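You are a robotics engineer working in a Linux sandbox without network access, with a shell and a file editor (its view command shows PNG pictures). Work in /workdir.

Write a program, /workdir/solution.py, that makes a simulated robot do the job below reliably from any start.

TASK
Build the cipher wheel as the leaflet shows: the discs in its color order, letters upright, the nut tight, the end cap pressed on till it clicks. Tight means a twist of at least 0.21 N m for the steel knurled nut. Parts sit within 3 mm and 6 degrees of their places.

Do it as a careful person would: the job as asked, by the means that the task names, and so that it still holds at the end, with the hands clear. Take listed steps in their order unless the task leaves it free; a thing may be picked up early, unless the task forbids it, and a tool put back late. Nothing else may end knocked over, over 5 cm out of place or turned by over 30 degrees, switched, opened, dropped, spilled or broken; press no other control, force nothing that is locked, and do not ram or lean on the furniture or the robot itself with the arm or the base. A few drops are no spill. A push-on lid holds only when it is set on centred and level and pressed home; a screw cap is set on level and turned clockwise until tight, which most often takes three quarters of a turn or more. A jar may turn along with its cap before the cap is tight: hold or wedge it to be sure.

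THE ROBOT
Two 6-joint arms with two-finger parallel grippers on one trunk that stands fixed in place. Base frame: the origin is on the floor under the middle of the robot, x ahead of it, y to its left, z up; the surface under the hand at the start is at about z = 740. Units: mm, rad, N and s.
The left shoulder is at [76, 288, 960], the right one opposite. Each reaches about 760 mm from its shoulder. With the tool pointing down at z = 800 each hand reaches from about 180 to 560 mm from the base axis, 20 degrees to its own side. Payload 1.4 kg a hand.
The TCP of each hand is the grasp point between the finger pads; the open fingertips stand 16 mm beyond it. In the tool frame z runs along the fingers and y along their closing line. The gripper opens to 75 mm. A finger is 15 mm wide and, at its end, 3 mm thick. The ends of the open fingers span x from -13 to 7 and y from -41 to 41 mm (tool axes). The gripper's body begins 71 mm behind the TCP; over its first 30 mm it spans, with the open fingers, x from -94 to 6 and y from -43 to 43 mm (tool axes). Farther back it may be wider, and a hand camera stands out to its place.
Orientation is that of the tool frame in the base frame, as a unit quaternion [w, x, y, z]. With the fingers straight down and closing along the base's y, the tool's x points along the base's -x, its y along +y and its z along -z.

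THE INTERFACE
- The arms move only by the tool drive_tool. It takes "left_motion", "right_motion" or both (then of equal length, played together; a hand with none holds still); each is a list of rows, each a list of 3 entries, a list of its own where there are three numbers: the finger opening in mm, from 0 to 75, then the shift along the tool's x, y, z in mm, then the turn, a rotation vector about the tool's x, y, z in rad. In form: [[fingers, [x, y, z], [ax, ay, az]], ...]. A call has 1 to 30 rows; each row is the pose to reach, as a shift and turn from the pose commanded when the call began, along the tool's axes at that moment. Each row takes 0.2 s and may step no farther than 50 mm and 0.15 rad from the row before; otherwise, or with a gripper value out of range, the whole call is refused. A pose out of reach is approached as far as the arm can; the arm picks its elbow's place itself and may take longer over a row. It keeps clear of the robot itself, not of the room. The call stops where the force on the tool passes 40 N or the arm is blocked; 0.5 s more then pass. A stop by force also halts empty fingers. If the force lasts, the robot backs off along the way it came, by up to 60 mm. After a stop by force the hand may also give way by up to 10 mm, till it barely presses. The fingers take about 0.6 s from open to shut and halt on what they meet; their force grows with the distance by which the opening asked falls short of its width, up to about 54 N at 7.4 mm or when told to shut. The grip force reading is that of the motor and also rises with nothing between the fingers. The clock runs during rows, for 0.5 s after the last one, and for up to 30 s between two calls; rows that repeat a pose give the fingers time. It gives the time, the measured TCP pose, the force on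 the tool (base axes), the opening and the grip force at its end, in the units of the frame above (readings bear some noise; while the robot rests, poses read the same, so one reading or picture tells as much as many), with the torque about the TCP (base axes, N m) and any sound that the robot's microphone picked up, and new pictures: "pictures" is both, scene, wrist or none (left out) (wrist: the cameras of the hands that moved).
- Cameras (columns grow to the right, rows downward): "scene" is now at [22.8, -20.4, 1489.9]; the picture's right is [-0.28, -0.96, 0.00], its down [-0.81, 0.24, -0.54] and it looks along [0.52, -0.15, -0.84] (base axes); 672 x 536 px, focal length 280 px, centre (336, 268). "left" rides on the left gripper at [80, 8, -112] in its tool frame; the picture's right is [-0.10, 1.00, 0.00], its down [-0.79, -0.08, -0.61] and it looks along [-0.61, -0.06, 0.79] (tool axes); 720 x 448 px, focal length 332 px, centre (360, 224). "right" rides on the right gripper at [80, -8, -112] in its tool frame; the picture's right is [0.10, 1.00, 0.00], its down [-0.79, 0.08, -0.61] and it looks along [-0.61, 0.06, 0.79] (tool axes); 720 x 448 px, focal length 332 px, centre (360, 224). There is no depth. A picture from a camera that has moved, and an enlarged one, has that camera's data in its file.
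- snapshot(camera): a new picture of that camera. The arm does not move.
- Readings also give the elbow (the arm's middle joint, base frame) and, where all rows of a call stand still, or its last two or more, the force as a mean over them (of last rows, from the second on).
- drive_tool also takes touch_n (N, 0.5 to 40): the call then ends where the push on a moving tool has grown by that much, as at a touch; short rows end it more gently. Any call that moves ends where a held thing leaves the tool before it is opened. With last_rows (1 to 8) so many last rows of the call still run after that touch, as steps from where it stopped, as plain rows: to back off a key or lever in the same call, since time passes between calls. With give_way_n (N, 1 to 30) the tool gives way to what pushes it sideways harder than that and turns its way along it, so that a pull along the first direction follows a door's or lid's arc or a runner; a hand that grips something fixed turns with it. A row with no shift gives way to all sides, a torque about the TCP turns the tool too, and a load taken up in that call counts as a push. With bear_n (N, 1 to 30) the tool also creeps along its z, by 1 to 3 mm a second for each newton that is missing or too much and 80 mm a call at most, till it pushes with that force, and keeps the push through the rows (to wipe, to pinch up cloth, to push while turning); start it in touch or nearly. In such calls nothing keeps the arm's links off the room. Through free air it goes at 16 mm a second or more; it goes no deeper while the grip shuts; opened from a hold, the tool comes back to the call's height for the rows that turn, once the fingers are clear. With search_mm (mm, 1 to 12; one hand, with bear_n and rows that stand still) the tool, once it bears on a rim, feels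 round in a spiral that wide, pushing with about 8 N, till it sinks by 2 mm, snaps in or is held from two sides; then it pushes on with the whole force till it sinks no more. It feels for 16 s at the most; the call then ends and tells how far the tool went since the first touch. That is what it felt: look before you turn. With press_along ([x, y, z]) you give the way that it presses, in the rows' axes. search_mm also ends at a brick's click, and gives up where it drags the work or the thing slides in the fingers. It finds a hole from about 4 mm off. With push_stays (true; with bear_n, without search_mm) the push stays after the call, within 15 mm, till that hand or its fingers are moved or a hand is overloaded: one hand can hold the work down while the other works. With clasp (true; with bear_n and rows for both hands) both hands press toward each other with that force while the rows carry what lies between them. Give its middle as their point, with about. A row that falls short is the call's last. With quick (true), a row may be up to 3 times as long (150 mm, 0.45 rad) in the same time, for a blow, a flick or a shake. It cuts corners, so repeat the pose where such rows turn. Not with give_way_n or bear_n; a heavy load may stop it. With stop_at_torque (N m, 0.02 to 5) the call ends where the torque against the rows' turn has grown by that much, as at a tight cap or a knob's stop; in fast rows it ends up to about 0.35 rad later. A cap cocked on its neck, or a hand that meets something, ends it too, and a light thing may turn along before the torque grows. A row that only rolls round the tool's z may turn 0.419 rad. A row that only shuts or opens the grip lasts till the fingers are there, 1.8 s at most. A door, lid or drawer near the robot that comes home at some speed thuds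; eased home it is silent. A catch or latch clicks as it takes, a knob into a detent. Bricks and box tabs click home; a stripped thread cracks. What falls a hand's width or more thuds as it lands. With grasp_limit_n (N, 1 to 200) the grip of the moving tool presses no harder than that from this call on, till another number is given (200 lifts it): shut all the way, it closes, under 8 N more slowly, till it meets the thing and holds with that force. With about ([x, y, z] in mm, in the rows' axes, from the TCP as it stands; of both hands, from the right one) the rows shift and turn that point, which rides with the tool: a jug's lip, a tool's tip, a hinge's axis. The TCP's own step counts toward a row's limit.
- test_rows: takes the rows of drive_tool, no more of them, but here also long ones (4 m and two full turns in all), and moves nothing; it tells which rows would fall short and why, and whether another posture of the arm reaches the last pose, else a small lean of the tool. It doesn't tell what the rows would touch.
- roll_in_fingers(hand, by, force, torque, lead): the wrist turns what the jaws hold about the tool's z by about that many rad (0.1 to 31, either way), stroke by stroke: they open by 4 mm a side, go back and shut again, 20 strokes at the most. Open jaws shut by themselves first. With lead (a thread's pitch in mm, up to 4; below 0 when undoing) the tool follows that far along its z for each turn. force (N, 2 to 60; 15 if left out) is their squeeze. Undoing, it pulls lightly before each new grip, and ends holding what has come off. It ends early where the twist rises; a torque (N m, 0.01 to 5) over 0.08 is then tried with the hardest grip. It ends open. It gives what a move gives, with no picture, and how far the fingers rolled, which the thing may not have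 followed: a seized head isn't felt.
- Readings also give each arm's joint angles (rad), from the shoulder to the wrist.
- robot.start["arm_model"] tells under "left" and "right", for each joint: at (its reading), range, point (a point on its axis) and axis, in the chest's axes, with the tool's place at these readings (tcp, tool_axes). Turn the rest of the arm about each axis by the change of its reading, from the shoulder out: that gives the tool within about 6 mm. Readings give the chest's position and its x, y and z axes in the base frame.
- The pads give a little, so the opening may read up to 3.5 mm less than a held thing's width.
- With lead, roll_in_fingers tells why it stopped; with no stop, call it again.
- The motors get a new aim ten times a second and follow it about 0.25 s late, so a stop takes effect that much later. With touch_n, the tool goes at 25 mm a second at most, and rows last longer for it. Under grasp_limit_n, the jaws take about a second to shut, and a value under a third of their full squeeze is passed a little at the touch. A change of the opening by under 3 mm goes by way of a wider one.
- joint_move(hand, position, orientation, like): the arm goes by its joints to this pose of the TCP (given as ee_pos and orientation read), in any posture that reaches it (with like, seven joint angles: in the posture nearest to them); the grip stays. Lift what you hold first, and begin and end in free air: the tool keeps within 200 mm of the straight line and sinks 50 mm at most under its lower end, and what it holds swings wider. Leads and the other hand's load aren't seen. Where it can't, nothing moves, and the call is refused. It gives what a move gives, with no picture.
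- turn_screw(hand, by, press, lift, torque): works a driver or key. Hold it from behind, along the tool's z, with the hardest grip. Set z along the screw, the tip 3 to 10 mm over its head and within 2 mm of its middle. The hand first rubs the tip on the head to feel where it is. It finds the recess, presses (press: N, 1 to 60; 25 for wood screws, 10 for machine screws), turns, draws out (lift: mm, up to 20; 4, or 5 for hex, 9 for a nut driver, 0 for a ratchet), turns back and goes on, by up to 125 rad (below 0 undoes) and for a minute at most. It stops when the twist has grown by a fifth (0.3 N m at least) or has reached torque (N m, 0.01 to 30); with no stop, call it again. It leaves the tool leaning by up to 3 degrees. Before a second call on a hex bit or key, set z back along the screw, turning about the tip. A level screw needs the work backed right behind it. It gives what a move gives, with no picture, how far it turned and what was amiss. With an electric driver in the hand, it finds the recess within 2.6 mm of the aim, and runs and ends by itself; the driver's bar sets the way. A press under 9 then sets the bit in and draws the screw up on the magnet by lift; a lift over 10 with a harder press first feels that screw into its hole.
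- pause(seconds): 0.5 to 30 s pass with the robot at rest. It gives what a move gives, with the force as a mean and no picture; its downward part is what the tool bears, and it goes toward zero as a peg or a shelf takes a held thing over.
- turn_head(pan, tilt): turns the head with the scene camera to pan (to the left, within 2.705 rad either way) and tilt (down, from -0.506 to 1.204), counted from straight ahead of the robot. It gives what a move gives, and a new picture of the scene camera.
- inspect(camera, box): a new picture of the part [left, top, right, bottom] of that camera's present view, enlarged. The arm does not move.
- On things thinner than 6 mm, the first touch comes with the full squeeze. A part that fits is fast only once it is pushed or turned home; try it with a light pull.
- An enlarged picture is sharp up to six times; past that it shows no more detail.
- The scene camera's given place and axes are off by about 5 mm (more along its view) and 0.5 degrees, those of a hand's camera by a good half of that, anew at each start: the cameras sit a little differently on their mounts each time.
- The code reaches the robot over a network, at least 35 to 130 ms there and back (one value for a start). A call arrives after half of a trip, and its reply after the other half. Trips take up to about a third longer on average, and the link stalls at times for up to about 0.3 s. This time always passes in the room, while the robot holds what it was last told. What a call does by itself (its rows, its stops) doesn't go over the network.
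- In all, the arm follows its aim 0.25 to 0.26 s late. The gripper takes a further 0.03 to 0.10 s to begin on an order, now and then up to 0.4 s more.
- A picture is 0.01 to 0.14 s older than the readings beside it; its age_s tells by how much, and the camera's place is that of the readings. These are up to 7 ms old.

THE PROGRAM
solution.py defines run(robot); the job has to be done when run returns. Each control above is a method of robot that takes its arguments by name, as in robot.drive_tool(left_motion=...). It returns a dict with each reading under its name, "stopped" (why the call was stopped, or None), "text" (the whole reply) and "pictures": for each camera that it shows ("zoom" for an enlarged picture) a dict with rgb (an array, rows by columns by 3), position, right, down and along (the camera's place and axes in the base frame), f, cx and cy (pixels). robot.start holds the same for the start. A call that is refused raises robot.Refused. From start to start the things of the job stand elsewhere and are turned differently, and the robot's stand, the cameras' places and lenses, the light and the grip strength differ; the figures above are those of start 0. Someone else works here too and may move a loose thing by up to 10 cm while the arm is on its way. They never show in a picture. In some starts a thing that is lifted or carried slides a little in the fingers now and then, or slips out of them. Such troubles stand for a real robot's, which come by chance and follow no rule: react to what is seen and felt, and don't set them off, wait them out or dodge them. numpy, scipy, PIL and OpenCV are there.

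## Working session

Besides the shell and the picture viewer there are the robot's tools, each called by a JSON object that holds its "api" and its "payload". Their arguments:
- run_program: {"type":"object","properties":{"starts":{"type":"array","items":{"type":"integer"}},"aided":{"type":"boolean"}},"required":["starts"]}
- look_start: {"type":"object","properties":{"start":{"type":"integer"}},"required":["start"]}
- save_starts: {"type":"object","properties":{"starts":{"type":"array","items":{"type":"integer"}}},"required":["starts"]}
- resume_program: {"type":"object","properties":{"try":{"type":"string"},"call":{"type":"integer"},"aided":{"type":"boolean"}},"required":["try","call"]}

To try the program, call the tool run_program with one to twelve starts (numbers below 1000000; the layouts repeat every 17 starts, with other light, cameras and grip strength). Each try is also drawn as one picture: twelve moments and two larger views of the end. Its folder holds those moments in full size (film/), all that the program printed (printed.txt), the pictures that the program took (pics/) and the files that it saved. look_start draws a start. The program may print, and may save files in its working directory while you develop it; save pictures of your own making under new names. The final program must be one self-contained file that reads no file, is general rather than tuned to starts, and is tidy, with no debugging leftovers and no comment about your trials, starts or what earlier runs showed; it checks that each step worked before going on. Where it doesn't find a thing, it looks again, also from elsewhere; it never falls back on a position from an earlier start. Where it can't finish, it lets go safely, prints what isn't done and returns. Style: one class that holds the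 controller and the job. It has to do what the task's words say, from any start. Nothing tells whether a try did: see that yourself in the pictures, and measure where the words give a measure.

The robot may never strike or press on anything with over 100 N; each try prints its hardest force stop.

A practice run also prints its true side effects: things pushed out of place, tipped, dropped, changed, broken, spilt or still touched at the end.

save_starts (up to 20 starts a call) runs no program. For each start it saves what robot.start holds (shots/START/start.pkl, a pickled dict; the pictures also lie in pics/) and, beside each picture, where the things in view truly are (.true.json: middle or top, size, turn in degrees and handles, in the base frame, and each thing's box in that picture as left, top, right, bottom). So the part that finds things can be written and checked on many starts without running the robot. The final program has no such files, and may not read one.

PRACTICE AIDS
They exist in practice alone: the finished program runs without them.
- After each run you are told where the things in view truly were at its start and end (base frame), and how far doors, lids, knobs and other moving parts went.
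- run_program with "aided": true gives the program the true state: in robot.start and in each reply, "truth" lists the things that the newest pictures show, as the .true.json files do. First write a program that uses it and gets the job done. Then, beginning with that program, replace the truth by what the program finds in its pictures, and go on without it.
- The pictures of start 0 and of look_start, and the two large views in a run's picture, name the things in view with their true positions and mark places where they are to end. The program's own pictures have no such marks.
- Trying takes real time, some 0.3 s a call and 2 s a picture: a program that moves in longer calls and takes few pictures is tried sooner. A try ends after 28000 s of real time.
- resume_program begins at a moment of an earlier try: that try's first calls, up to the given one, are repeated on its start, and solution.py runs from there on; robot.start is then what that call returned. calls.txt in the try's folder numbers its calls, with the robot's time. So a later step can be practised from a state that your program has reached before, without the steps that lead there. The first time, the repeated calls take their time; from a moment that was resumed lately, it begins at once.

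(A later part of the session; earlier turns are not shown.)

```bash
cd /workdir && cat src/c_find.py src/d_plan.py
```

```text
# ---------------------------------------------------------------- finding things

def table_mask(view):
    """Pixels of bare table: wide, smooth regions in the table's main colour, glare and shade included."""
    middle = pixels_at(view.hsv, project(view, grid(np.arange(380, 640, 8), spread(320, 8), [TABLE])))
    hue, saturation = np.median(middle[:, :2], axis=0)
    wood = (abs(wrapped(view.hsv[..., 0] - hue, 360)) < 11) & (view.hsv[..., 1] > 0.5 * saturation)
    regions, count = ndimage.label(view.contrast < 1.6 + 0.035 * view.lab[..., 0])
    index = np.arange(count + 1)
    good = (np.bincount(regions.ravel()) > 1200) & (ndimage.mean(wood, regions, index) > 0.6) & (index > 0)
    table = ndimage.binary_dilation(good[regions], iterations=3, mask=wood | good[regions])
    return ndimage.binary_closing(table, iterations=2).astype(np.uint8)


def table_outline(view, table):
    """The table's convex outline, as rows (a, b, c) with a x + b y + c <= 0 inside."""
    rim = np.argwhere(table > ndimage.binary_erosion(table))[:, ::-1]
    return ConvexHull(on_level(view, rim, TABLE)[:, :2]).equations


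def depth_inside(outline_rows, points):
    return -(points[:, :2] @ outline_rows[:, :2].T + outline_rows[:, 2]).max(1)


def clutter_points(view, table, outline_rows):
    """Points on the highest things that could stand where the picture shows no bare table."""
    xs, ys, heights = np.arange(180, 800, 10), spread(700, 10), np.arange(0, 290, 12)
    ground = grid(xs, ys, [TABLE])
    covered = pixels_at(1 - table, project(view, heights[:, None] * UP, ground))
    levels = (np.cumprod(covered, axis=1).sum(1) * (depth_inside(outline_rows, ground) > 4)).reshape(len(xs), len(ys))
    filled = levels[..., None] > np.arange(len(heights))
    i, j, k = np.nonzero(filled & ~ndimage.binary_erosion(filled))
    return np.c_[xs[i], ys[j], TABLE + heights[k]].astype(float)


def standing(seen, earlier):
    """The place seen, stood on the map's table; of two like ends, the same one stays in front as earlier."""
    yaw = yaw_of(earlier or seen)
    return frame([*seen.origin[:2], TABLE], yaw + wrapped(yaw_of(seen) - yaw, math.pi))


def sloping(seen):
    """The place of a round thing, spun about its axis so that its x runs down the slope."""
    x, y, _ = seen.axes[:, 2]
    return frame(seen.origin, axes=turned(math.atan2(y, x) * UP) @ turned([0, lean_of(seen), 0]))


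def paint_solids(image, view, solids, place, value, margin):
    for solid in solids:
        paint_hull(image, view, to_world(place, np.vstack(outline(solid, solid.low) + outline(solid, solid.high))),
                   value, margin)


def is_angular(solids):
    return len(solids[0].size) == 2


def search_table(view, solids, origins, count=4):
    """Candidates for a thing that stands on the table at one of the origins; a post lies there."""
    main = solids[0]
    if main is POST[0]:
        return search_lying_post(view, origins)
    shade = (colour_match(view.hsv, main.colour) * view.clear).astype(np.float32)
    probe = circle(0, main.high, 0.75 * main.size[-1], np.arange(8) * math.pi / 4)
    origins = origins[pixels_at(shade, project(view, probe, origins)).mean(1) > 0.4]
    if not len(origins):
        return []
    yaws, turn = (np.arange(0, 180, 6) * DEGREE, 0.1) if is_angular(solids) else ([0.0], 1e-4)
    places = scan(view, solids, origins, yaws, count, max(main.size[-1], 12), top_only=True, least_colour=0.4)
    return [fit_solids(view, solids, place, [4, 4, 1, 1e-4, 1e-4, turn], place) for place in places]


def search_lying_post(view, origins):
    """Candidates for a post that lies on the table with its middle above one of the origins."""
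    body, found = POST[0], []
    top_view = Solid(0, body.size[0], ((body.high - body.low) / 2, body.size[0]), "yellow")
    for box in search_table(view, [top_view], origins):
        axes, middle = box.axes @ turned([0, math.pi / 2, 0]), to_world(box, top_view.high * UP)
        guess = frame(middle - axes[:, 2] * (body.low + body.high) / 2, axes=axes)
        found.append(fit_solids(view, POST, guess, [4, 4, 1, 1e-4, 1e-4, 0.1], guess, pivot=middle))
    return found


def locate(view, solids, guess, reach, rise, lean):
    """The best fit of a thing within reach of its guessed place, and within rise of that height."""
    yaws = spread(8, 4) * DEGREE if is_angular(solids) else [0.0]
    turn = 0.1 if is_angular(solids) or lean_of(guess) > ASLANT else 1e-4
    origins = guess.origin + grid(spread(reach, 2.5), spread(reach, 2.5), spread(rise, 4))
    starts = [guess] + scan(view, solids, origins, yaws, 2 if reach < 10 else 3, 5, guess.axes)
    doubt = [reach, reach, rise, lean, lean, turn]
    fits = [fit_solids(view, solids, guess, doubt, start) for start in starts]
    return max(fits, key=lambda place: place.match / (1 + 3 * abs(wrapped(yaw_of(place) - yaw_of(guess)))))


def locate_fallen(view, solids, guess, reach):
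    """The best fit of a thing that has been dropped: it may lie on others or lean on them."""
    if solids[0] is POST[0]:
        return locate(view, solids, guess, reach, 8, 0.02)
    leans = np.vstack([np.zeros(3), circle(0, 0, 0.3, np.arange(6) * math.pi / 3)])
    fits = [locate(view, solids, frame(guess.origin, axes=turned(lean) @ guess.axes), reach, 16, 0.1) for lean in leans]
    return max(fits, key=lambda place: place.match - 0.25 * lean_of(place))


def showing(view, solids, place):
    """How well the picture shows the edges of the solids at that place."""
    points, tangents, _ = visible_edges(view, solids, place, 2)
    if len(points) < 8:
        return 0.0
    grain = cv2.GaussianBlur(view.grain, (0, 0), 0.8)
    return edge_match(view, grain, to_world(place, points), tangents @ place.axes.T)[0]


def foot_solids(discs=(), posts=(), bridge=False, nut=None, cap=False):
    """The foot with what has been set on it; nut is the height of the nut's underside."""
    solids, top = [PLATE], PLATE_TOP + DISC_HEIGHT * len(discs)
    if discs:
        solids.append(DISC._replace(low=PLATE_TOP, high=top, colour=discs[-1]))
    for x in posts:
        solids += moved([POST[0], POST[2]], POST_SEAT, x)
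    if bridge:
        solids += moved([BRIDGE], BRIDGE_SEAT)
        top = solids[-1].high
    if nut is not None:
        solids += moved([NUT._replace(colour=None)], nut)
        top = solids[-1].high
    if top < THREAD_TOP:
        solids.append(Solid(top, THREAD_TOP, (4,), None))
    solids.append(Solid(max(top, THREAD_TOP), AXLE_TOP, (2.9,), None, bevel=(0.0, 2.6)))
    return solids + (moved([CAP._replace(colour=None)], CAP_SEAT) if cap else [])


def holder_solids(slots):
    return [HOLDER] + [s for x in slots for s in moved([POST[0], POST[2]], HOLDER.high - TENON, x)]


def hide_hand(view, tool, half_gap, front_only=False):
    """Marks the pixels that the hand covers; with front_only, those in front of what it holds."""
    pieces = [[(6, 0, 16), (6, 2.5, 16), (6, 8, -14), (6, 0, -14)],
              [(6, 0, -14), (6, 8, -14), (6, 24, -47), (6, 24, -66), (6, 0, -66)]]
    if not front_only:
        pieces[0] += [(-8, 0, 16), (-28, 0, -14)]
        pieces[1] += [(-28, 0, -14), (-70, 0, -66)]
    for sign in (-1, 1):
        for piece in pieces:
            paint_hull(view.clear, view, to_world(tool, np.add(piece, [0, half_gap, 0]) * [1, sign, 1]), 0, 2)
    paint_hull(view.clear, view, to_world(tool, grid([-94, 8], [-60, 60], [-62, -100])), 0)


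def fit_fingertips(view, tool, half_gap):
    """Where the picture shows the tool to be, judged by the outline of its fingertips."""
    tip = np.array([(6, 5.6, 0), (6, 2.8, 15.5), (6, 0.3, 15.5), (-8, 0.3, 15.5), (-25, 0.3, -10)]) + [0, half_gap, 0]
    edges = along([tip[i:i + 2] * [1, sign, 1] for i in range(4) for sign in (-1, 1)], 0.8)
    origins = to_world(tool, grid(*[spread(8, 1)] * 3))
    grain = cv2.GaussianBlur(view.grain, (0, 0), 1)
    best = edge_match(view, grain, edges[0] @ tool.axes.T, edges[1] @ tool.axes.T, origins).argmax()
    start = frame(origins[best], axes=tool.axes)
    return fit_edges(view, edges, tool, [3, 3, 3, 0.004, 0.004, 0.004], start, (2, 1.4, 1, 1))


def fit_held(view, tool, solids, guess, doubt):
    """Where the held part is: within doubt of the guess, unless it has plainly slid in the fingers."""
    options = {"pivot": to_world(tool, PAD), "doubt_axes": tool.axes}
    kept = fit_solids(view, solids, guess, doubt * np.array([1, 0.6, 0.7, 0.008, 0.015, 0.015]), guess, **options)
    origins = guess.origin + grid(spread(10, 1.5), [0], spread(12, 1.5)) @ tool.axes.T
    fits = [fit_solids(view, solids, guess, [5, 0.6, 5, 0.01, 0.1, 0.015], start, **options)
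            for start in [guess] + scan(view, solids, origins, [0.0], 2, 5, guess.axes, blur=1.5)]
    slid = max(fits, key=lambda place: place.match)
    kept.slid, slid.slid = False, True
    return slid if slid.match > 1.1 * kept.match + 0.08 else kept


def seek_post_ends(view, tool, guess):
    """The held post moved so that both its ends lie on the picture's; its long sides tell little of that."""
    body, axis, steps = POST[0], guess.axes[:, 2], spread(14, 0.25)
    across = unit(np.cross(tool.axes[:, 1], axis))
    grain = cv2.GaussianBlur(view.grain, (0, 0), 0.8)
    points, tangents, _ = visible_edges(view, POST, guess, 1)
    tangents, offsets, matches = tangents @ guess.axes.T, np.zeros(2), np.zeros(2)
    for k, height in enumerate((body.low, body.high)):
        end = (abs(points[:, 2] - height) < 12) & (abs(tangents @ tool.axes[:, 1]) > 0.5)
        if end.sum() < 6:
            continue
        rim, shifts = to_world(guess, points[end]), steps[:, None] * across
        scores = edge_match(view, grain, rim, tangents[end], shifts)
        for by, weight in ((4, 0.5), (-4, -0.5)) if height == body.low else ():
            colours = pixels_at(view.hsv, project(view, rim + by * axis, shifts))
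            scores += weight * colour_match(colours, body.colour).mean(1)
        scores /= 1 + (steps / 12) ** 2
        if scores.max() > 0.15:
            offsets[k], matches[k] = steps[scores.argmax()], scores.max()
    swing = turned(np.cross(axis, across) * (offsets[1] - offsets[0]) / (body.high - body.low))
    place = frame(guess.origin + offsets[0] * across, axes=swing @ guess.axes)
    place.origin -= body.low * (place.axes[:, 2] - axis)
    place.match, place.slid = matches.mean(), abs(offsets).max() > 6
    return place


def fit_held_post(view, tool, solids, guess, doubt):
    """Where a held post is, near the guess."""
    start, axis = seek_post_ends(view, tool, guess), guess.axes[:, 2]
    across = unit(np.cross(tool.axes[:, 1], axis))
    place = fit_edges(view, visible_edges(view, solids, start, 1.5)[:2], guess, [doubt, 0.6, 1.5, 0.01, 0.03, 0.01],
                      start, (1.4, 1, 1), to_world(tool, PAD), np.c_[across, np.cross(axis, across), axis])
    place.slid = start.slid
    return place


def find_swung_post(view, tool, before):
    """Where a post is that may have swung far about the pads."""
    pad, down = to_world(tool, PAD), -before.axes[:, 2] @ tool.axes
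    swings = turned(np.outer(np.arange(-100, 71, 10) * DEGREE - math.atan2(down[0], down[2]), tool.axes[:, 1]))
    places = [seek_post_ends(view, tool, frame(pad + swing @ (before.origin - pad), axes=swing @ before.axes))
              for swing in swings]
    return max(places, key=lambda place: showing(view, POST, place) + 0.5 * place.match)


# ---------------------------------------------------------------- planning

def axes_of(poses):
    return Rotation.from_euler("ZXY", poses[..., [3, 5, 4]] * [1, 1, -1]).as_matrix() * [-1, 1, -1]


def raised(poses, height):
    return poses + np.r_[0, 0, height, 0, 0, 0]


def shortfall(values, wanted):
    return np.maximum(1 - values / wanted, 0) ** 2


def shoulder_of(arm):
    return np.array([60, 300 * arm.side, 960]) + arm.shift


def radius_of(arm, points):
    return np.linalg.norm((points - shoulder_of(arm))[..., :2], axis=-1)


def bearing_of(arm, point):
    x, y, _ = point - shoulder_of(arm)
    return math.atan2(y, x)


def pose_of(arm, tool):
    yaw, side, tilt = Rotation.from_matrix(tool.axes * [-1, 1, -1]).as_euler("ZXY") * [1, 1, -1]
    bearing = bearing_of(arm, tool.origin)
    return np.r_[tool.origin, bearing + wrapped(yaw - bearing), tilt, side]


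def reach_margin(arm, poses):
    """How far the poses are from the joints' limits and from the robot's body; below zero they are out of reach."""
    upper, fore, crank = 264.0, math.hypot(245, 60), math.atan2(60, 245)
    axes = arm.lean.T @ axes_of(poses)
    x, _, z = np.moveaxis(axes, -1, 0)
    wrist = poses[:, :3] - shoulder_of(arm) - 166.3 * z - 44 * x
    radius, outward = np.hypot(wrist[:, 0], wrist[:, 1]), unit(wrist * [1, 1, 0])
    pitch = np.arctan2(-z[:, 2], (z * outward).sum(1))
    out, up = radius - 20 - 74 * np.cos(pitch), wrist[:, 2] + 74 * np.sin(pitch)
    span = np.hypot(out, up)
    shoulder = np.arctan2(out, up) - np.arccos(np.clip((upper ** 2 + span ** 2 - fore ** 2) / (2 * upper * span), -1, 1))
    elbow = math.pi + crank - np.arccos(np.clip((upper ** 2 + fore ** 2 - span ** 2) / (2 * upper * fore), -1, 1))
    under = -outward * np.sin(pitch)[:, None] - UP * np.cos(pitch)[:, None]
    roll = np.arctan2((np.cross(under, x) * z).sum(1), (under * x).sum(1))
    angles = np.minimum.reduce([1.536 - abs(pitch + math.pi / 2 - shoulder - elbow), 2.059 - abs(roll), 3.054 - elbow])
    hand = poses[:, None, :3] + HAND @ np.swapaxes(axes, 1, 2)
    stand = (hand - arm.shift - [STAND_FRONT, 0, STAND_TOP])[..., [0, 2]].max(2).min(1)
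    column = np.maximum(((hand - shoulder_of(arm)) * outward[:, None]).sum(2) - 55, hand[..., 2] - 1030).min(1)
    near = np.minimum(radius_of(arm, poses[:, :3]) - 150, poses[:, 0] - arm.shift[0] - 135)
    return np.minimum.reduce([505 - span, 200 * angles, near, stand, column])


def clearance(poses, obstacles, opening, held=(), grip=None):
    """For each pose, the least distance from the obstacle points to the hand and to the solids that it holds."""
    load = np.linalg.norm(grip.origin) + math.hypot(*held[0].size) if held else 0
    near = (obstacles > np.r_[poses[:, :2].min(0) - 230, poses[:, 2].min() - max(80, load + 30)]).all(1)
    near &= (obstacles[:, :2] < poses[:, :2].max(0) + 230).all(1)
    axes = np.float32(axes_of(poses))
    local = np.float32(obstacles[near]) @ axes - np.float32(poses[:, None, :3]) @ axes
    x, y, z = local[..., 0], abs(local[..., 1]), local[..., 2]
    close = np.nonzero((abs(x) < 140) & (y < max(95, load)) & (z < max(45, load + 30)))
    x, y, z = x[close], y[close], z[close]
    finger_front = np.minimum(0.67 * z - 18.5, 1.5 * z + 13)
    finger_side = opening / 2 + np.maximum(6.2 - 0.2 * z, 2.5 - 0.46 * z)
    distances = [
        box_distance(np.maximum(0.8 * (finger_front - x), x - 7), np.maximum(opening / 2 - y, y - finger_side),
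                     abs(z + 25) - 41),
        box_distance(abs(x + 43) - 51, y - 45, abs(z + 163) - 97),
        box_distance(abs(x - 59) - 53, y - 32, abs(z + 122) - 28)]
    if held:
        local = np.float32(to_local(grip, local[close]))
        distances += [solid_distance(solid, local) for solid in held]
    room = np.full(len(poses), 99, np.float32)
    np.minimum.at(room, close[0], np.minimum.reduce(distances))
    return room


def holding_poses(point, yaws, tilts, pad=PAD):
    """Tool poses, by tilt and yaw, with the pads on the upright through the point and the fingertips level with it."""
    angles = grid(tilts, yaws)
    poses = np.c_[np.zeros((len(angles), 3)), angles[:, ::-1], np.zeros(len(angles))]
    axes = axes_of(poses)
    poses[:, :3] = point - axes @ pad * [1, 1, 0] - (axes[:, 2] @ FINGERTIPS.T).min(1)[:, None] * UP
    return poses


def gripping_poses(part, place, yaws, tilts, offset):
    """Tool poses, by tilt and yaw, that hold the part at that place, ahead of its middle by the offset."""
    axis = place.axes[:, 2]
    points = to_world(place, np.outer(np.cos(np.subtract(yaws, yaw_of(place))), [offset, 0, 0]) + part.tip * UP)
    points += 6.5 * (1 - axis[2]) * (axis - UP)
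    return holding_poses(np.tile(points, (len(tilts), 1)), yaws, tilts)


def holding_costs(arm, poses, rise, opening, obstacles):
    """What speaks against coming down by rise to each pose: the arm's limits, the tilt and things close by."""
    margin = np.minimum(reach_margin(arm, poses), reach_margin(arm, raised(poses, rise)))
    roll = wrapped(poses[:, 3] - bearing_of(arm, poses[:, :3].mean(0)))
    costs = 3 * shortfall(margin, 25) + (poses[:, 4] / np.where(poses[:, 4] < 0, 0.12, 0.35)) ** 2 + 0.3 * roll ** 2
    possible = margin > 3
    if possible.any():
        room = [clearance(raised(poses[possible], height), obstacles, opening) for height in (0, rise / 2, rise)]
        costs[possible] += 10 * shortfall(np.min(room, axis=0), 12)
    return np.where(possible, costs, np.inf)


def viewing_costs(poses, point):
    """What speaks against looking at the point from each pose: the robot's stand may be in the way."""
    margin = past_stand(poses[:, :3] + axes_of(poses) @ CAMERA, point)
    return np.where(margin > 4, 10 * shortfall(margin, 22), np.inf)


def stride(steps):
    """The length of steps between poses, with turns counted as the time that they take."""
    return np.maximum(np.linalg.norm(steps[..., :3], axis=-1), 320 * np.linalg.norm(steps[..., 3:], axis=-1))


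def plan_route(arm, start, goal, obstacles, random):
    """Up to two poses on the way from start to goal that keep the way short, within reach and clear of things."""
    held = arm.held.solids if arm.held else ()

    def cost_of(first, last):
        length = stride(last - first)
        poses = np.linspace(first, last, int(length / 14) + 2)
        room = clearance(poses, obstacles, arm.held.width if held else arm.opening, held, arm.grip)
        trouble = 30 * shortfall(room, 28) + 200 * shortfall(room, 6) + 100 * shortfall(reach_margin(arm, poses), 5)
        return length * (1 + trouble.mean())

    direct = cost_of(start, goal)
    if direct < 1.1 * stride(goal - start) + 10:
        return []
    shares = np.r_[np.repeat([0, 0.3, 0.7, 1], 4), random.random(100)][:, None]
    vias = start + shares * (goal - start)
    vias[:, 2] = max(start[2], goal[2]) + np.r_[np.tile([0, 30, 70, 120], 4), 170 * random.random(100) ** 2 - 40]
    vias[:, 2] = np.maximum(vias[:, 2], min(start[2], goal[2]))
    vias[16:, [0, 1, 3]] += random.normal(size=(100, 3)) * [60, 60, 0.15]
    vias = vias[reach_margin(arm, vias) > 0]
    outward = np.array([cost_of(start, via) for via in vias])
    inward = np.array([cost_of(via, goal) for via in vias])
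    routes = [(direct, [])] + [(cost + 10, [via]) for cost, via in zip(outward + inward, vias)]
    for i in np.argsort(outward + stride(goal - vias))[:9]:
        for k in np.argsort(inward + stride(vias - start))[:9]:
            routes.append((outward[i] + cost_of(vias[i], vias[k]) + inward[k] + 20, [vias[i], vias[k]]))
    return min(routes, key=lambda route: route[0])[1]


def eased(corners, speed):
    """Poses one row apart through the corners, slow at both ends and at sharp bends."""
    poses, steps = [], np.diff(corners, axis=0)
    bends = (unit(steps[:-1, :3]) * unit(steps[1:, :3])).sum(1) < 0.85
    for corner, step, slow_in, slow_out in zip(corners, steps, np.r_[True, bends], np.r_[bends, True]):
        for count in range(1, 100):
            pace = np.ones(count)
            pace[0], pace[-1] = (0.5 if slow_in else 1), (0.4 if slow_out else 1)
            if pace.sum() * speed >= stride(step):
                break
        poses += [corner + share * step for share in np.cumsum(pace) / pace.sum()]
    return np.array(poses)
```

```bash
cd /workdir && sed -n 1,480p src/e_job.py
```

```text
# ---------------------------------------------------------------- the job

TILTS = np.arange(-30, 41, 5) * DEGREE
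STROKE_TILTS = np.arange(0, 31, 5) * DEGREE
TURNS = np.arange(-180, 180, 10) * DEGREE
# Where a part is tried, in turn, around the place at which it seems to go in.
OFFSETS = np.vstack([np.zeros((2, 3)), circle(0, 0, 3, np.array([0, 3, 1, 4, 2, 5]) * math.pi / 3)])
# The match at which a thing counts as seen, and as plainly seen.
SURE, PLAIN = 0.22, 0.33
TRIES = 5


def make_thing(name, solids, width=0.0, opening=0.0, tip=0.0, seat=0.0, **more):
    """A thing of the job. It is grasped with the fingertips at the height tip, where it is width wide.

    On the foot it belongs at x. Its underside meets the foot at the height entry, is let go at lowest,
    after it has been lowered by fall, and ends at seat. A part is adrift from when it is grasped until
    it is known to stand again: if it leaves the fingers meanwhile, it may lie anyhow.
    """
    usual = {"place": None, "last_place": None, "slot": None, "last_slot": None, "adrift": False, "misses": [],
             "x": 0.0, "entry": AXLE_TOP, "lowest": seat, "rise": 44, "tilt": 26 * DEGREE, "offsets": (0,),
             "plain": PLAIN}
    thing = SimpleNamespace(name=name, solids=solids, width=width, opening=opening, tip=tip, seat=seat, **usual | more)
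    thing.fall = thing.entry + HOVER - thing.lowest
    return thing


def first_good(plans):
    """The first of the plans that costs little, or else the cheapest; None if there is none."""
    tried = []
    for plan in filter(None, plans):
        tried.append(plan)
        if plan.cost < 6:
            break
    return min(tried, key=lambda plan: plan.cost, default=None)


class CipherWheelBuilder:
    def __init__(self, robot):
        self.robot, self.state, self.random = robot, robot.start, np.random.default_rng(0)
        self.arms = [SimpleNamespace(name=name, side=side, lean=np.eye(3), shift=np.zeros(3), camera=None,
                                     opening=75.0, held=None, grip=None, grasp=None, parked=False)
                     for name, side in SIDE.items()]
        self.foot = make_thing("foot", foot_solids(), 7.8, 50, 85, rise=20)
        self.holder = make_thing("post holder", [])
        self.discs = [make_thing(f"{colour} disc", [DISC._replace(colour=colour)], 47, 66, 2.5, seat,
                                 lowest=max(seat, DISC_RELEASE))
                      for colour, seat in zip(DISC_ORDER, PLATE_TOP + DISC_HEIGHT * np.arange(len(DISC_ORDER)))]
        self.posts = [make_thing(f"{name} post", list(POST), 13, 30, 83, POST_SEAT, entry=PLATE_TOP, tilt=31 * DEGREE,
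                                 slot=sign * HOLDER_SPAN, x=sign * POST_SPAN)
                      for name, sign in (("first", 1), ("second", -1))]
        self.bridge = make_thing("bridge", [BRIDGE], 23, 45, 2, BRIDGE_SEAT, offsets=spread(40, 20), plain=0.55)
        self.nut = make_thing("nut", [NUT], 28, 52, 3, THREAD_TOP)
        self.cap = make_thing("end cap", [CAP], 14.4, 40, 5, CAP_SEAT)
        self.built, self.nut_height, self.heard, self.setbacks = [], THREAD_TOP, "", 0
        self.scene, self.table, self.clutter = None, None, np.zeros((0, 3))
        self.surveyed, self.calibrated = False, False
        self.update_models()

    # ---- the map

    def update_models(self):
        self.holder.solids = holder_solids([post.slot for post in self.posts if post.slot])
        self.foot.solids = foot_solids([disc.solids[0].colour for disc in self.discs if disc in self.built],
                                       [post.x for post in self.posts if post in self.built], self.bridge in self.built,
                                       self.nut_height if self.nut in self.built else None, self.cap in self.built)

    def loose_things(self):
        """The things that are on the table by themselves, the larger ones first."""
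        things = [self.foot, self.holder, self.bridge, *self.discs, self.nut, self.cap]
        things += [post for post in self.posts if post.place]
        return [thing for thing in things if thing not in self.built and not self.arm_with(thing)]

    def arm_with(self, part):
        return next((arm for arm in self.arms if arm.held is part), None)

    def slot_place(self, slot):
        return frame(to_world(self.holder.place, [slot, 0, HOLDER.high - TENON]), axes=self.holder.place.axes)

    def place_of(self, part):
        return self.slot_place(part.slot) if part.slot else part.place

    def seat_of(self, part, height):
        return frame(to_world(self.foot.place, [part.x, 0, height]), axes=self.foot.place.axes)

    def obstacles(self, without=None):
        points = np.vstack([self.clutter] + [to_world(thing.place, surface_points(thing.solids))
                                             for thing in self.loose_things() if thing.place])
        if without is None or self.place_of(without) is None:
            return points
        local = to_local(self.place_of(without), points)
        return points[np.all([solid_distance(solid, local) > 1 for solid in without.solids], axis=0)]

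    def vacant(self, origins, thing):
        """Those origins at which the thing would not overlap another one; a dropped part may do so."""
        for other in self.loose_things():
            if other is not thing and other.place and not (thing.adrift or other.adrift):
                distance = solid_distance(other.solids[0], to_local(other.place, origins))
                origins = origins[distance > thing.solids[0].size[-1] - 8]
        return origins

    def set_place(self, thing, seen, earlier):
        if not thing.adrift:
            thing.place = standing(seen, earlier)
        else:
            thing.place = seen if is_angular(thing.solids) else sloping(seen)

    # ---- moving

    def tool(self, arm):
        w, x, y, z = self.state[arm.name + "_orientation"]
        return frame(self.state[arm.name + "_ee_pos"] + arm.shift,
                     axes=arm.lean @ Rotation.from_quat([x, y, z, w]).as_matrix())

    def pose(self, arm):
        return pose_of(arm, self.tool(arm))

    def gap(self, arm):
        return self.state[arm.name + "_finger_gap"]

    def tip_height(self, arm):
        return to_world(self.tool(arm), FINGERTIPS)[:, 2].min() - TABLE

    def held_place(self, arm):
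        return placed_in(self.tool(arm), arm.grip)

    def drive(self, arm, rows, look=False, **options):
        """Plays the rows (opening, shift, turn) and returns why they were stopped, if they were."""
        rows = [[float(opening), list(map(float, shift)), list(map(float, turn))] for opening, shift, turn in rows]
        self.state = self.robot.drive_tool(**{arm.name + "_motion": rows}, pictures="wrist" if look else "none", **options)
        self.heard += str(self.state.get("heard") or "")
        arm.opening, arm.parked = rows[-1][0], False
        if arm.held and self.gap(arm) < arm.held.width - 4:
            lost, arm.held = arm.held, None
            raise RuntimeError(f"the {lost.name} has slipped out of the fingers")
        return self.state["stopped"]

    def move(self, arm, *corners, opening=None, then=None, speed=40, look=False, **options):
        """Goes through the poses at that opening; then is the opening to end with."""
        opening = arm.opening if opening is None else opening
        start = self.pose(arm)
        poses = eased(np.array([start, *corners]), speed)
        for first in range(0, len(poses), 18):
            chunk, axes = poses[first:first + 18], axes_of(start)
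            turns = Rotation.from_matrix(axes.T @ axes_of(chunk)).as_rotvec()
            rows = [(opening, shift, turn) for shift, turn in zip((chunk - start)[:, :3] @ arm.lean.T @ axes, turns)]
            last = first + 18 >= len(poses)
            if last and (look or then is not None):
                rows.append((opening if then is None else then, *rows[-1][1:]))
            stopped = self.drive(arm, rows, look and last, **options)
            if stopped:
                raise RuntimeError(f"the {arm.name} arm was stopped on its way ({stopped})")
            start = chunk[-1]
            if np.linalg.norm(self.tool(arm).origin - start[:3]) > (55 if arm.held is self.foot else 25):
                raise RuntimeError(f"the {arm.name} arm does not get where it is sent")

    def travel(self, arm, goal, opening=None, look=True):
        for other in self.arms:
            if other is not arm:
                self.park(other)
        self.go_round(arm, goal, opening, look)

    def go_round(self, arm, goal, opening, look):
        vias = plan_route(arm, self.pose(arm), goal, self.obstacles(), self.random)
        self.move(arm, *vias, goal, opening=opening, look=look)

    def park(self, arm):
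        """Takes the hand to its side, out of the head's view; with no map yet, close by the shoulder."""
        if arm.parked:
            return
        corners = [np.r_[shoulder_of(arm) + [radius * math.cos(yaw), radius * math.sin(yaw), -10], yaw, 0, 0]
                   for radius, yaw in zip([170] * 4, np.linspace(bearing_of(arm, self.tool(arm).origin),
                                                                 arm.side * 55 * DEGREE, 4))]
        if self.table is None:
            self.move(arm, *corners)
        else:
            self.go_round(arm, corners[-1], None, False)
        arm.parked = True

    def feel_down(self, arm, depth, force, look=False):
        """Lowers the tool by depth at the most, and tells whether it has touched something."""
        down = self.tool(arm).axes.T @ arm.lean @ -UP
        steps = np.linspace(0, depth, min(30, math.ceil(max(depth, 1) / 5)) + 1)[1:]
        return bool(self.drive(arm, [(arm.opening, down * step, np.zeros(3)) for step in steps], look, touch_n=force))

    def set_fingers(self, arm, opening, look=False, **options):
        self.drive(arm, [(opening, np.zeros(3), np.zeros(3))], look, **options)

    # ---- looking

    def survey(self):
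        """Finds the loose things and the clutter around them with the head camera."""
        for arm in self.arms:
            self.park(arm)
        pan = 0.0 if self.table is None or self.foot.place else self.random.uniform(-0.3, 0.3)
        self.state = self.robot.turn_head(pan=pan, tilt=1.08)
        self.scene = make_view(self.state["pictures"]["scene"])
        self.scene.bare = table_mask(self.scene)
        self.table = table_outline(self.scene, self.scene.bare)
        origins = grid(np.arange(180, 720, 3), spread(540, 3), [TABLE])
        origins = origins[depth_inside(self.table, origins) > -5]
        views = [self.zoom(origins[abs(origins[:, 1] - y) < 150]) for y in (260, -170)]
        earlier = [(thing, thing.place) for thing in self.loose_things()]
        for thing, _ in earlier:
            thing.place = None
        for thing, place in earlier:
            found = [seen for view in views for seen in search_table(view, thing.solids, self.vacant(origins, thing))]
            if place:
                found.append(SimpleNamespace(origin=place.origin, axes=place.axes, match=PLAIN))
            for seen in found:
                doubts = sum(np.linalg.norm((seen.origin - miss)[:2]) < 20 for miss in thing.misses)
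                seen.match *= 0.6 ** (doubts + bool(place and np.linalg.norm(seen.origin - place.origin) > 130))
            best = max(found, key=lambda seen: seen.match, default=None)
            if best and best.match > SURE:
                self.set_place(thing, best, place)
                for view in views:
                    paint_solids(view.clear, view, thing.solids, best, 0, 1)
        self.update_clutter()

    def update_clutter(self):
        """All that the head sees on the table, other than the known things, is clutter to be kept clear of."""
        for thing in self.loose_things():
            if thing.place:
                paint_solids(self.scene.bare, self.scene, thing.solids, thing.place, 1, 3)
        self.clutter = clutter_points(self.scene, self.scene.bare, self.table)

    def zoom(self, points, factor=3.2):
        """An enlarged picture of that stretch of the table; the dark floor would spoil its exposure."""
        size, pixels = np.array(self.scene.clear.shape[::-1]), project(self.scene, points)
        half = size / factor / 2
        middle = np.clip([pixels[:, 0].mean(), pixels[:, 1].max() + 6 - half[1]], half, size - half)
        box = [int(value) for value in np.r_[middle - half, middle + half]]
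        return make_view(self.robot.inspect(camera="scene", box=box)["pictures"]["zoom"])

    def hand_view(self, arm, doubt=0.7):
        """The hand camera's picture, set right for the arm's errors, with the hand and its load marked as hidden.

        It also measures how the load sits in the fingers.
        """
        view, tool = self.plain_hand_view(arm)
        if arm.held:
            hide_hand(view, tool, self.gap(arm) / 2, front_only=True)
            view.screens = [(thing.solids, thing.place) for thing in (self.foot, self.holder) if thing.place]
            fit = fit_held_post if arm.held in self.posts else fit_held
            seen = fit(view, tool, arm.held.solids, placed_in(tool, arm.grasp), doubt)
            arm.grip, view.screens = seen_from(tool, seen), []
            if seen.slid:
                arm.grasp = arm.grip
            paint_solids(view.clear, view, arm.held.solids, seen, 0, 2)
        hide_hand(view, tool, self.gap(arm) / 2)
        return view

    def plain_hand_view(self, arm):
        pictures = self.state["pictures"]
        if arm.name not in pictures:
            pictures.update(self.robot.snapshot(camera=arm.name)["pictures"])
        view, tool = make_view(pictures[arm.name]), self.tool(arm)
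        if arm.camera:
            vars(view).update(vars(placed_in(tool, arm.camera)))
        return view, tool

    def sight(self, arm, thing, reach, lean=None):
        """Measures a thing with the hand camera, looking wider if it has been moved. Returns the view."""
        view = self.hand_view(arm)
        lean = lean or (1.5 if thing is self.foot else 0.7) * DEGREE
        rise = max(4, min(10, 0.4 * thing.solids[0].size[0])) if reach > 10 else 4
        find = locate_fallen if thing.adrift else partial(locate, rise=rise, lean=lean)
        seen = find(view, thing.solids, thing.place, reach)
        outlined = thing is self.foot and seen.quality > 0.6
        if seen.match < thing.plain and not outlined:
            middle = to_world(thing.place, thing.solids[0].high / 2 * UP)[:2]
            origins = self.vacant(grid(middle[0] + spread(135, 3), middle[1] + spread(135, 3), [TABLE]), thing)
            for start in search_table(view, thing.solids, origins, 2):
                elsewhere = find(view, thing.solids, start if thing.adrift else standing(start, thing.place), 6)
                if elsewhere.match > max(seen.match, PLAIN):
                    seen = elsewhere
        if seen.match < SURE and not outlined:
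            thing.misses.append(thing.place.origin)
            raise RuntimeError(f"the {thing.name} is not where it was seen")
        thing.adrift &= lean_of(seen) > 0.1 or seen.origin[2] > TABLE + 6
        self.note(arm, view, thing, seen, turned(np.cross(seen.axes[:, 2], UP)) if thing is self.foot else np.eye(3))
        thing.misses.clear()
        return view

    def glance(self, arm, thing, rise):
        """Measures a thing once more from close by, unless it is hidden or in deep shade there."""
        view = self.hand_view(arm)
        seen = locate(view, thing.solids, thing.place, 5, rise, (2 if thing.adrift else 0.7) * DEGREE)
        if seen.match > PLAIN:
            self.note(arm, view, thing, seen, np.eye(3))

    def note(self, arm, view, thing, seen, turn):
        """Enters a sighting in the map. A standing thing also corrects the arm's height, and its lean by turn."""
        if not thing.adrift:
            pivot = self.tool(arm).origin
            rise = (TABLE - (pivot + turn @ (seen.origin - pivot))[2]) * UP
            for place in (view, seen):
                place.origin, place.axes = pivot + turn @ (place.origin - pivot) + rise, turn @ place.axes
            arm.lean, arm.shift = turn @ arm.lean, arm.shift + rise
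        self.set_place(thing, seen, thing.place)

    def viewpoint(self, arm, point, unrest=0.0):
        """A pose from which the hand camera sees the point; unrest varies the choice."""
        poses = holding_poses(point + 160 * UP, bearing_of(arm, point) + spread(60, 10) * DEGREE, TILTS[TILTS >= 0])
        poses[:, :2] -= (50 + 200 * poses[:, 4:5]) * np.c_[np.cos(poses[:, 3]), np.sin(poses[:, 3])]
        costs = holding_costs(arm, poses, -15, 75, self.obstacles()) + np.minimum(viewing_costs(poses, point), 20)
        return poses[np.argmin(costs + unrest * self.random.random(len(costs)))]

    def look_at(self, point, unrest=0.0):
        """Takes the nearer hand's camera to where it sees the point, and returns that arm."""
        arm = min(self.arms, key=lambda arm: radius_of(arm, point))
        self.travel(arm, self.viewpoint(arm, point, unrest), None if arm.held else 75)
        return arm

    def require(self, thing):
        """Searches the table with the hand cameras for a thing that the head has not found."""
        if thing.place:
            return
        points = grid([300, 460], [-200, 0, 200, 360], [TABLE])
        if thing.last_place:
            points = points[np.argsort(np.linalg.norm(points - thing.last_place.origin, axis=1))]
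        if thing.adrift:
            points = np.vstack([np.linspace(self.foot.place.origin, thing.last_place.origin, 3), points])
        for point in points:
            view = self.hand_view(self.look_at(point))
            origins = self.vacant(grid(point[0] + spread(170, 3), point[1] + spread(170, 3), [TABLE]), thing)
            found = self.search_dropped(view, thing, origins) if thing.adrift else search_table(view, thing.solids, origins)
            best = max(found, key=lambda seen: seen.match, default=None)
            if best and best.match > 2 * SURE:
                self.set_place(thing, best, None)
                self.update_clutter()
                return
        raise RuntimeError(f"the {thing.name} is not to be seen")

    def search_dropped(self, view, part, origins):
        """Candidates for a dropped part. Much else looks like a lying post, so what is known is left out for that."""
        for other in self.loose_things() if part in self.posts else ():
            if other.place:
                paint_solids(view.clear, view, other.solids[other is self.foot:], other.place, 0, 6)
        starts = sorted(search_table(view, part.solids, origins), key=lambda seen: -seen.match)[:2]
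        found = [locate_fallen(view, part.solids, start, 10) for start in starts]
        return [seen for seen in found if math.hypot(*to_local(self.foot.place, seen.origin)[:2]) > 15]

    def confirm(self, base, solids, arm=None):
        """Looks, from more than one side if need be, whether the solids sit on the foot or in the holder."""
        for look in range(3):
            arm = arm if arm and not look else self.look_at(base.place.origin + 60 * UP, 3 * look)
            view = self.sight(arm, base, 14 if look else 8)
            view.screens = [(base.solids, base.place)]
            colour = shown_colour(view, solids[0], base.place) if solids[0].size == DISC.size else 1
            if showing(view, solids, base.place) * colour > SURE:
                return True
        return False

    def confirm_seated(self, part, arm=None):
        """Tells whether the part is seen in its place on the foot, and notes it if so."""
        self.built.append(part)
        self.update_models()
        seated = False
        try:
            seated = self.confirm(self.foot, moved(part.solids, part.seat, part.x), arm)
        finally:
            if not seated:
                self.built.remove(part)
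                self.update_models()
        return seated

    def measure_errors(self, arm):
        """Finds the camera's place by the fingertips, and returns the arm's lean and shift as judged by the foot."""
        for attempt in range(3):
            self.travel(arm, self.viewpoint(arm, self.foot.place.origin, 3 * attempt), 75)
            view, tool = self.plain_hand_view(arm)
            tips = fit_fingertips(view, tool, self.gap(arm) / 2)
            if tips.quality < 0.5:
                continue
            arm.camera = seen_from(frame(tips.origin, axes=tool.axes), view)
            view = self.hand_view(arm)
            plate = locate(view, [PLATE], self.foot.place, 45, 16, 4 * DEGREE)
            seen = locate(view, self.foot.solids, plate, 8, 8, 3 * DEGREE)
            if seen.match > PLAIN:
                lean = self.foot.place.axes @ seen.axes.T
                return lean, self.foot.place.origin - tool.origin - lean @ (seen.origin - tool.origin)
        raise RuntimeError(f"the {arm.name} camera does not show the foot and the fingertips")

    def calibrate(self):
        """Brings both hands into line with the head's map. That counts only if the foot has stayed put meanwhile."""
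        before = self.foot.place
        errors = [self.measure_errors(arm) for arm in self.arms]
        self.survey()
        corners = outline(PLATE, 0)[0]
        if not self.foot.place or abs(to_world(self.foot.place, corners) - to_world(before, corners)).max() > 5:
            raise RuntimeError("the foot has been moved")
        for arm, (lean, shift) in zip(self.arms, errors):
            arm.lean, arm.shift = lean, shift
        self.calibrated = True

    # ---- choosing hand and pose

    def is_directed(self, part, place):
        """Whether the fingers have to close on the part from two given sides."""
        return part is self.bridge or lean_of(place) > ASLANT

    def holds(self, arm, part, place, rise, opening, offset):
        """The poses in which the arm could hold the part at that place, and their costs, by tilt and yaw."""
        yaws = yaw_of(place) + (np.array([0, math.pi]) if self.is_directed(part, place) else TURNS)
        bearing = bearing_of(arm, place.origin)
        poses = gripping_poses(part, place, bearing + wrapped(yaws - bearing), TILTS, offset)
        costs = holding_costs(arm, poses, rise, opening, self.obstacles(part)) + self.unrest(len(poses))
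        costs += viewing_costs(raised(poses, rise), to_world(place, part.solids[0].high * UP))
        return poses.reshape(len(TILTS), -1, 6), costs.reshape(len(TILTS), -1)

    def unrest(self, count):
        """Random costs, so that a step is tried in another way after each setback."""
        return 1.5 * self.setbacks * (self.random.random(count) + self.random.random())

    def plan_transfer(self, part, target, rise, tilts=(-1, 1)):
        """The best arm to bring the part to the target, and its pose for taking it; None if there is none."""
        best = SimpleNamespace(cost=np.inf)
        for arm, offset in product(self.arms, part.offsets):
            take_poses, take = self.holds(arm, part, self.place_of(part), part.rise, part.opening, offset)
            _, put = self.holds(arm, part, target, rise, part.width + 12, offset)
            costs = take[:, :, None] + put[:, None, :] + 0.5 * arm.parked + math.sqrt(2 * abs(offset))
            costs[(TILTS < tilts[0]) | (TILTS > tilts[1])] = np.inf
            if part is self.foot:
                costs[:, ~np.eye(len(TURNS), dtype=bool)] = np.inf
            tilt, yaw, _ = np.unravel_index(costs.argmin(), costs.shape)
            if costs.min() < best.cost:
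                best = SimpleNamespace(cost=costs.min(), arm=arm, take=take_poses[tilt, yaw], offset=offset)
        return best if best.cost < np.inf else None

    def plan_assembly(self, part):
        return self.plan_transfer(part, self.seat_of(part, part.lowest), part.fall, (-11 * DEGREE, part.tilt))

    def free_places(self, part, carrier, site):
        """Free places for the part from where it can be taken to the foot's site, the best first."""
        spots = grid(np.arange(260, 560, 10), np.arange(-340, 440, 10), [TABLE])
        size, builder = np.hypot(*(part.solids[0].size + (0,))[:2]), min(self.arms, key=lambda a: radius_of(a, site.origin))
        taken = np.vstack([self.obstacles(part), to_world(site, surface_points(self.foot.solids))])
        room = cKDTree(taken[:, :2]).query(spots[:, :2])[0] - size
        headroom = cKDTree(taken).query(spots + 130 * UP)[0]
        costs = 10 * (shortfall(room, 40) + shortfall(headroom, 90) + shortfall(depth_inside(self.table, spots) - size, 40))
        costs += np.maximum(radius_of(carrier, spots) - 490, 0) / 20 + np.maximum(radius_of(builder, spots) - 450, 0) / 20
        costs += np.linalg.norm(spots - (part.place or part.last_place).origin, axis=1) / 1000
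        for _ in range(6):
            spot = spots[costs.argmin()]
            costs[np.linalg.norm(spots - spot, axis=1) < 40] = np.inf
            yield frame(spot, bearing_of(carrier, spot))

    def plan_site(self):
        """The place for the foot from which the arms reach it and the parts best, and the parts that are in its way."""
        here = self.foot.place
        sites = np.vstack([here.origin, grid(np.arange(280, 520, 10), spread(200, 10), [TABLE])])
        radii = np.array([radius_of(arm, sites) for arm in self.arms])
        costs = np.linalg.norm(sites - here.origin, axis=1) / 150 + 2.0 * (np.arange(len(sites)) > 0)
        costs += (np.maximum(radii - 470, 0) / 80).sum(0) + np.maximum(radii.min(0) - 460, 0) / 25 + 20 * (radii.min(0) > 505)
        plate = PLATE._replace(high=200)
        blocking = {}
        for thing in self.loose_things()[1:]:
            points = to_world(thing.place, surface_points(thing.solids[:1]))
            room = solid_distance(plate, (points - sites[:, None]) @ here.axes).min(1)
            direct = np.any([(radius < 520) & (radius_of(arm, thing.place.origin) < 575)
                             for arm, radius in zip(self.arms, radii)], axis=0)
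            blocking[thing.name] = room < 14
            if thing is self.holder:
                costs[1:] += 100 * shortfall(room[1:], 40)
                costs += 20 * ~direct
            else:
                costs += 1.5 * (blocking[thing.name] | ~direct)
        fixed = self.clutter[self.clutter[:, 2] < TABLE + 20]
        room = cKDTree(fixed[:, :2]).query(sites[1:, :2])[0] - math.hypot(*PLATE.size)
        costs[1:] += 10 * shortfall(room, 20) + 100 * shortfall(depth_inside(self.table, sites[1:]), 90)
        best = costs.argmin()
        return frame(sites[best], axes=here.axes), [t for t in self.loose_things()[2:] if best and blocking[t.name][best]]

    # ---- handling

    def take(self, part, planner):
        """Grasps and lifts the part as the planner says, planning anew if it lies elsewhere. Returns the arm."""
```

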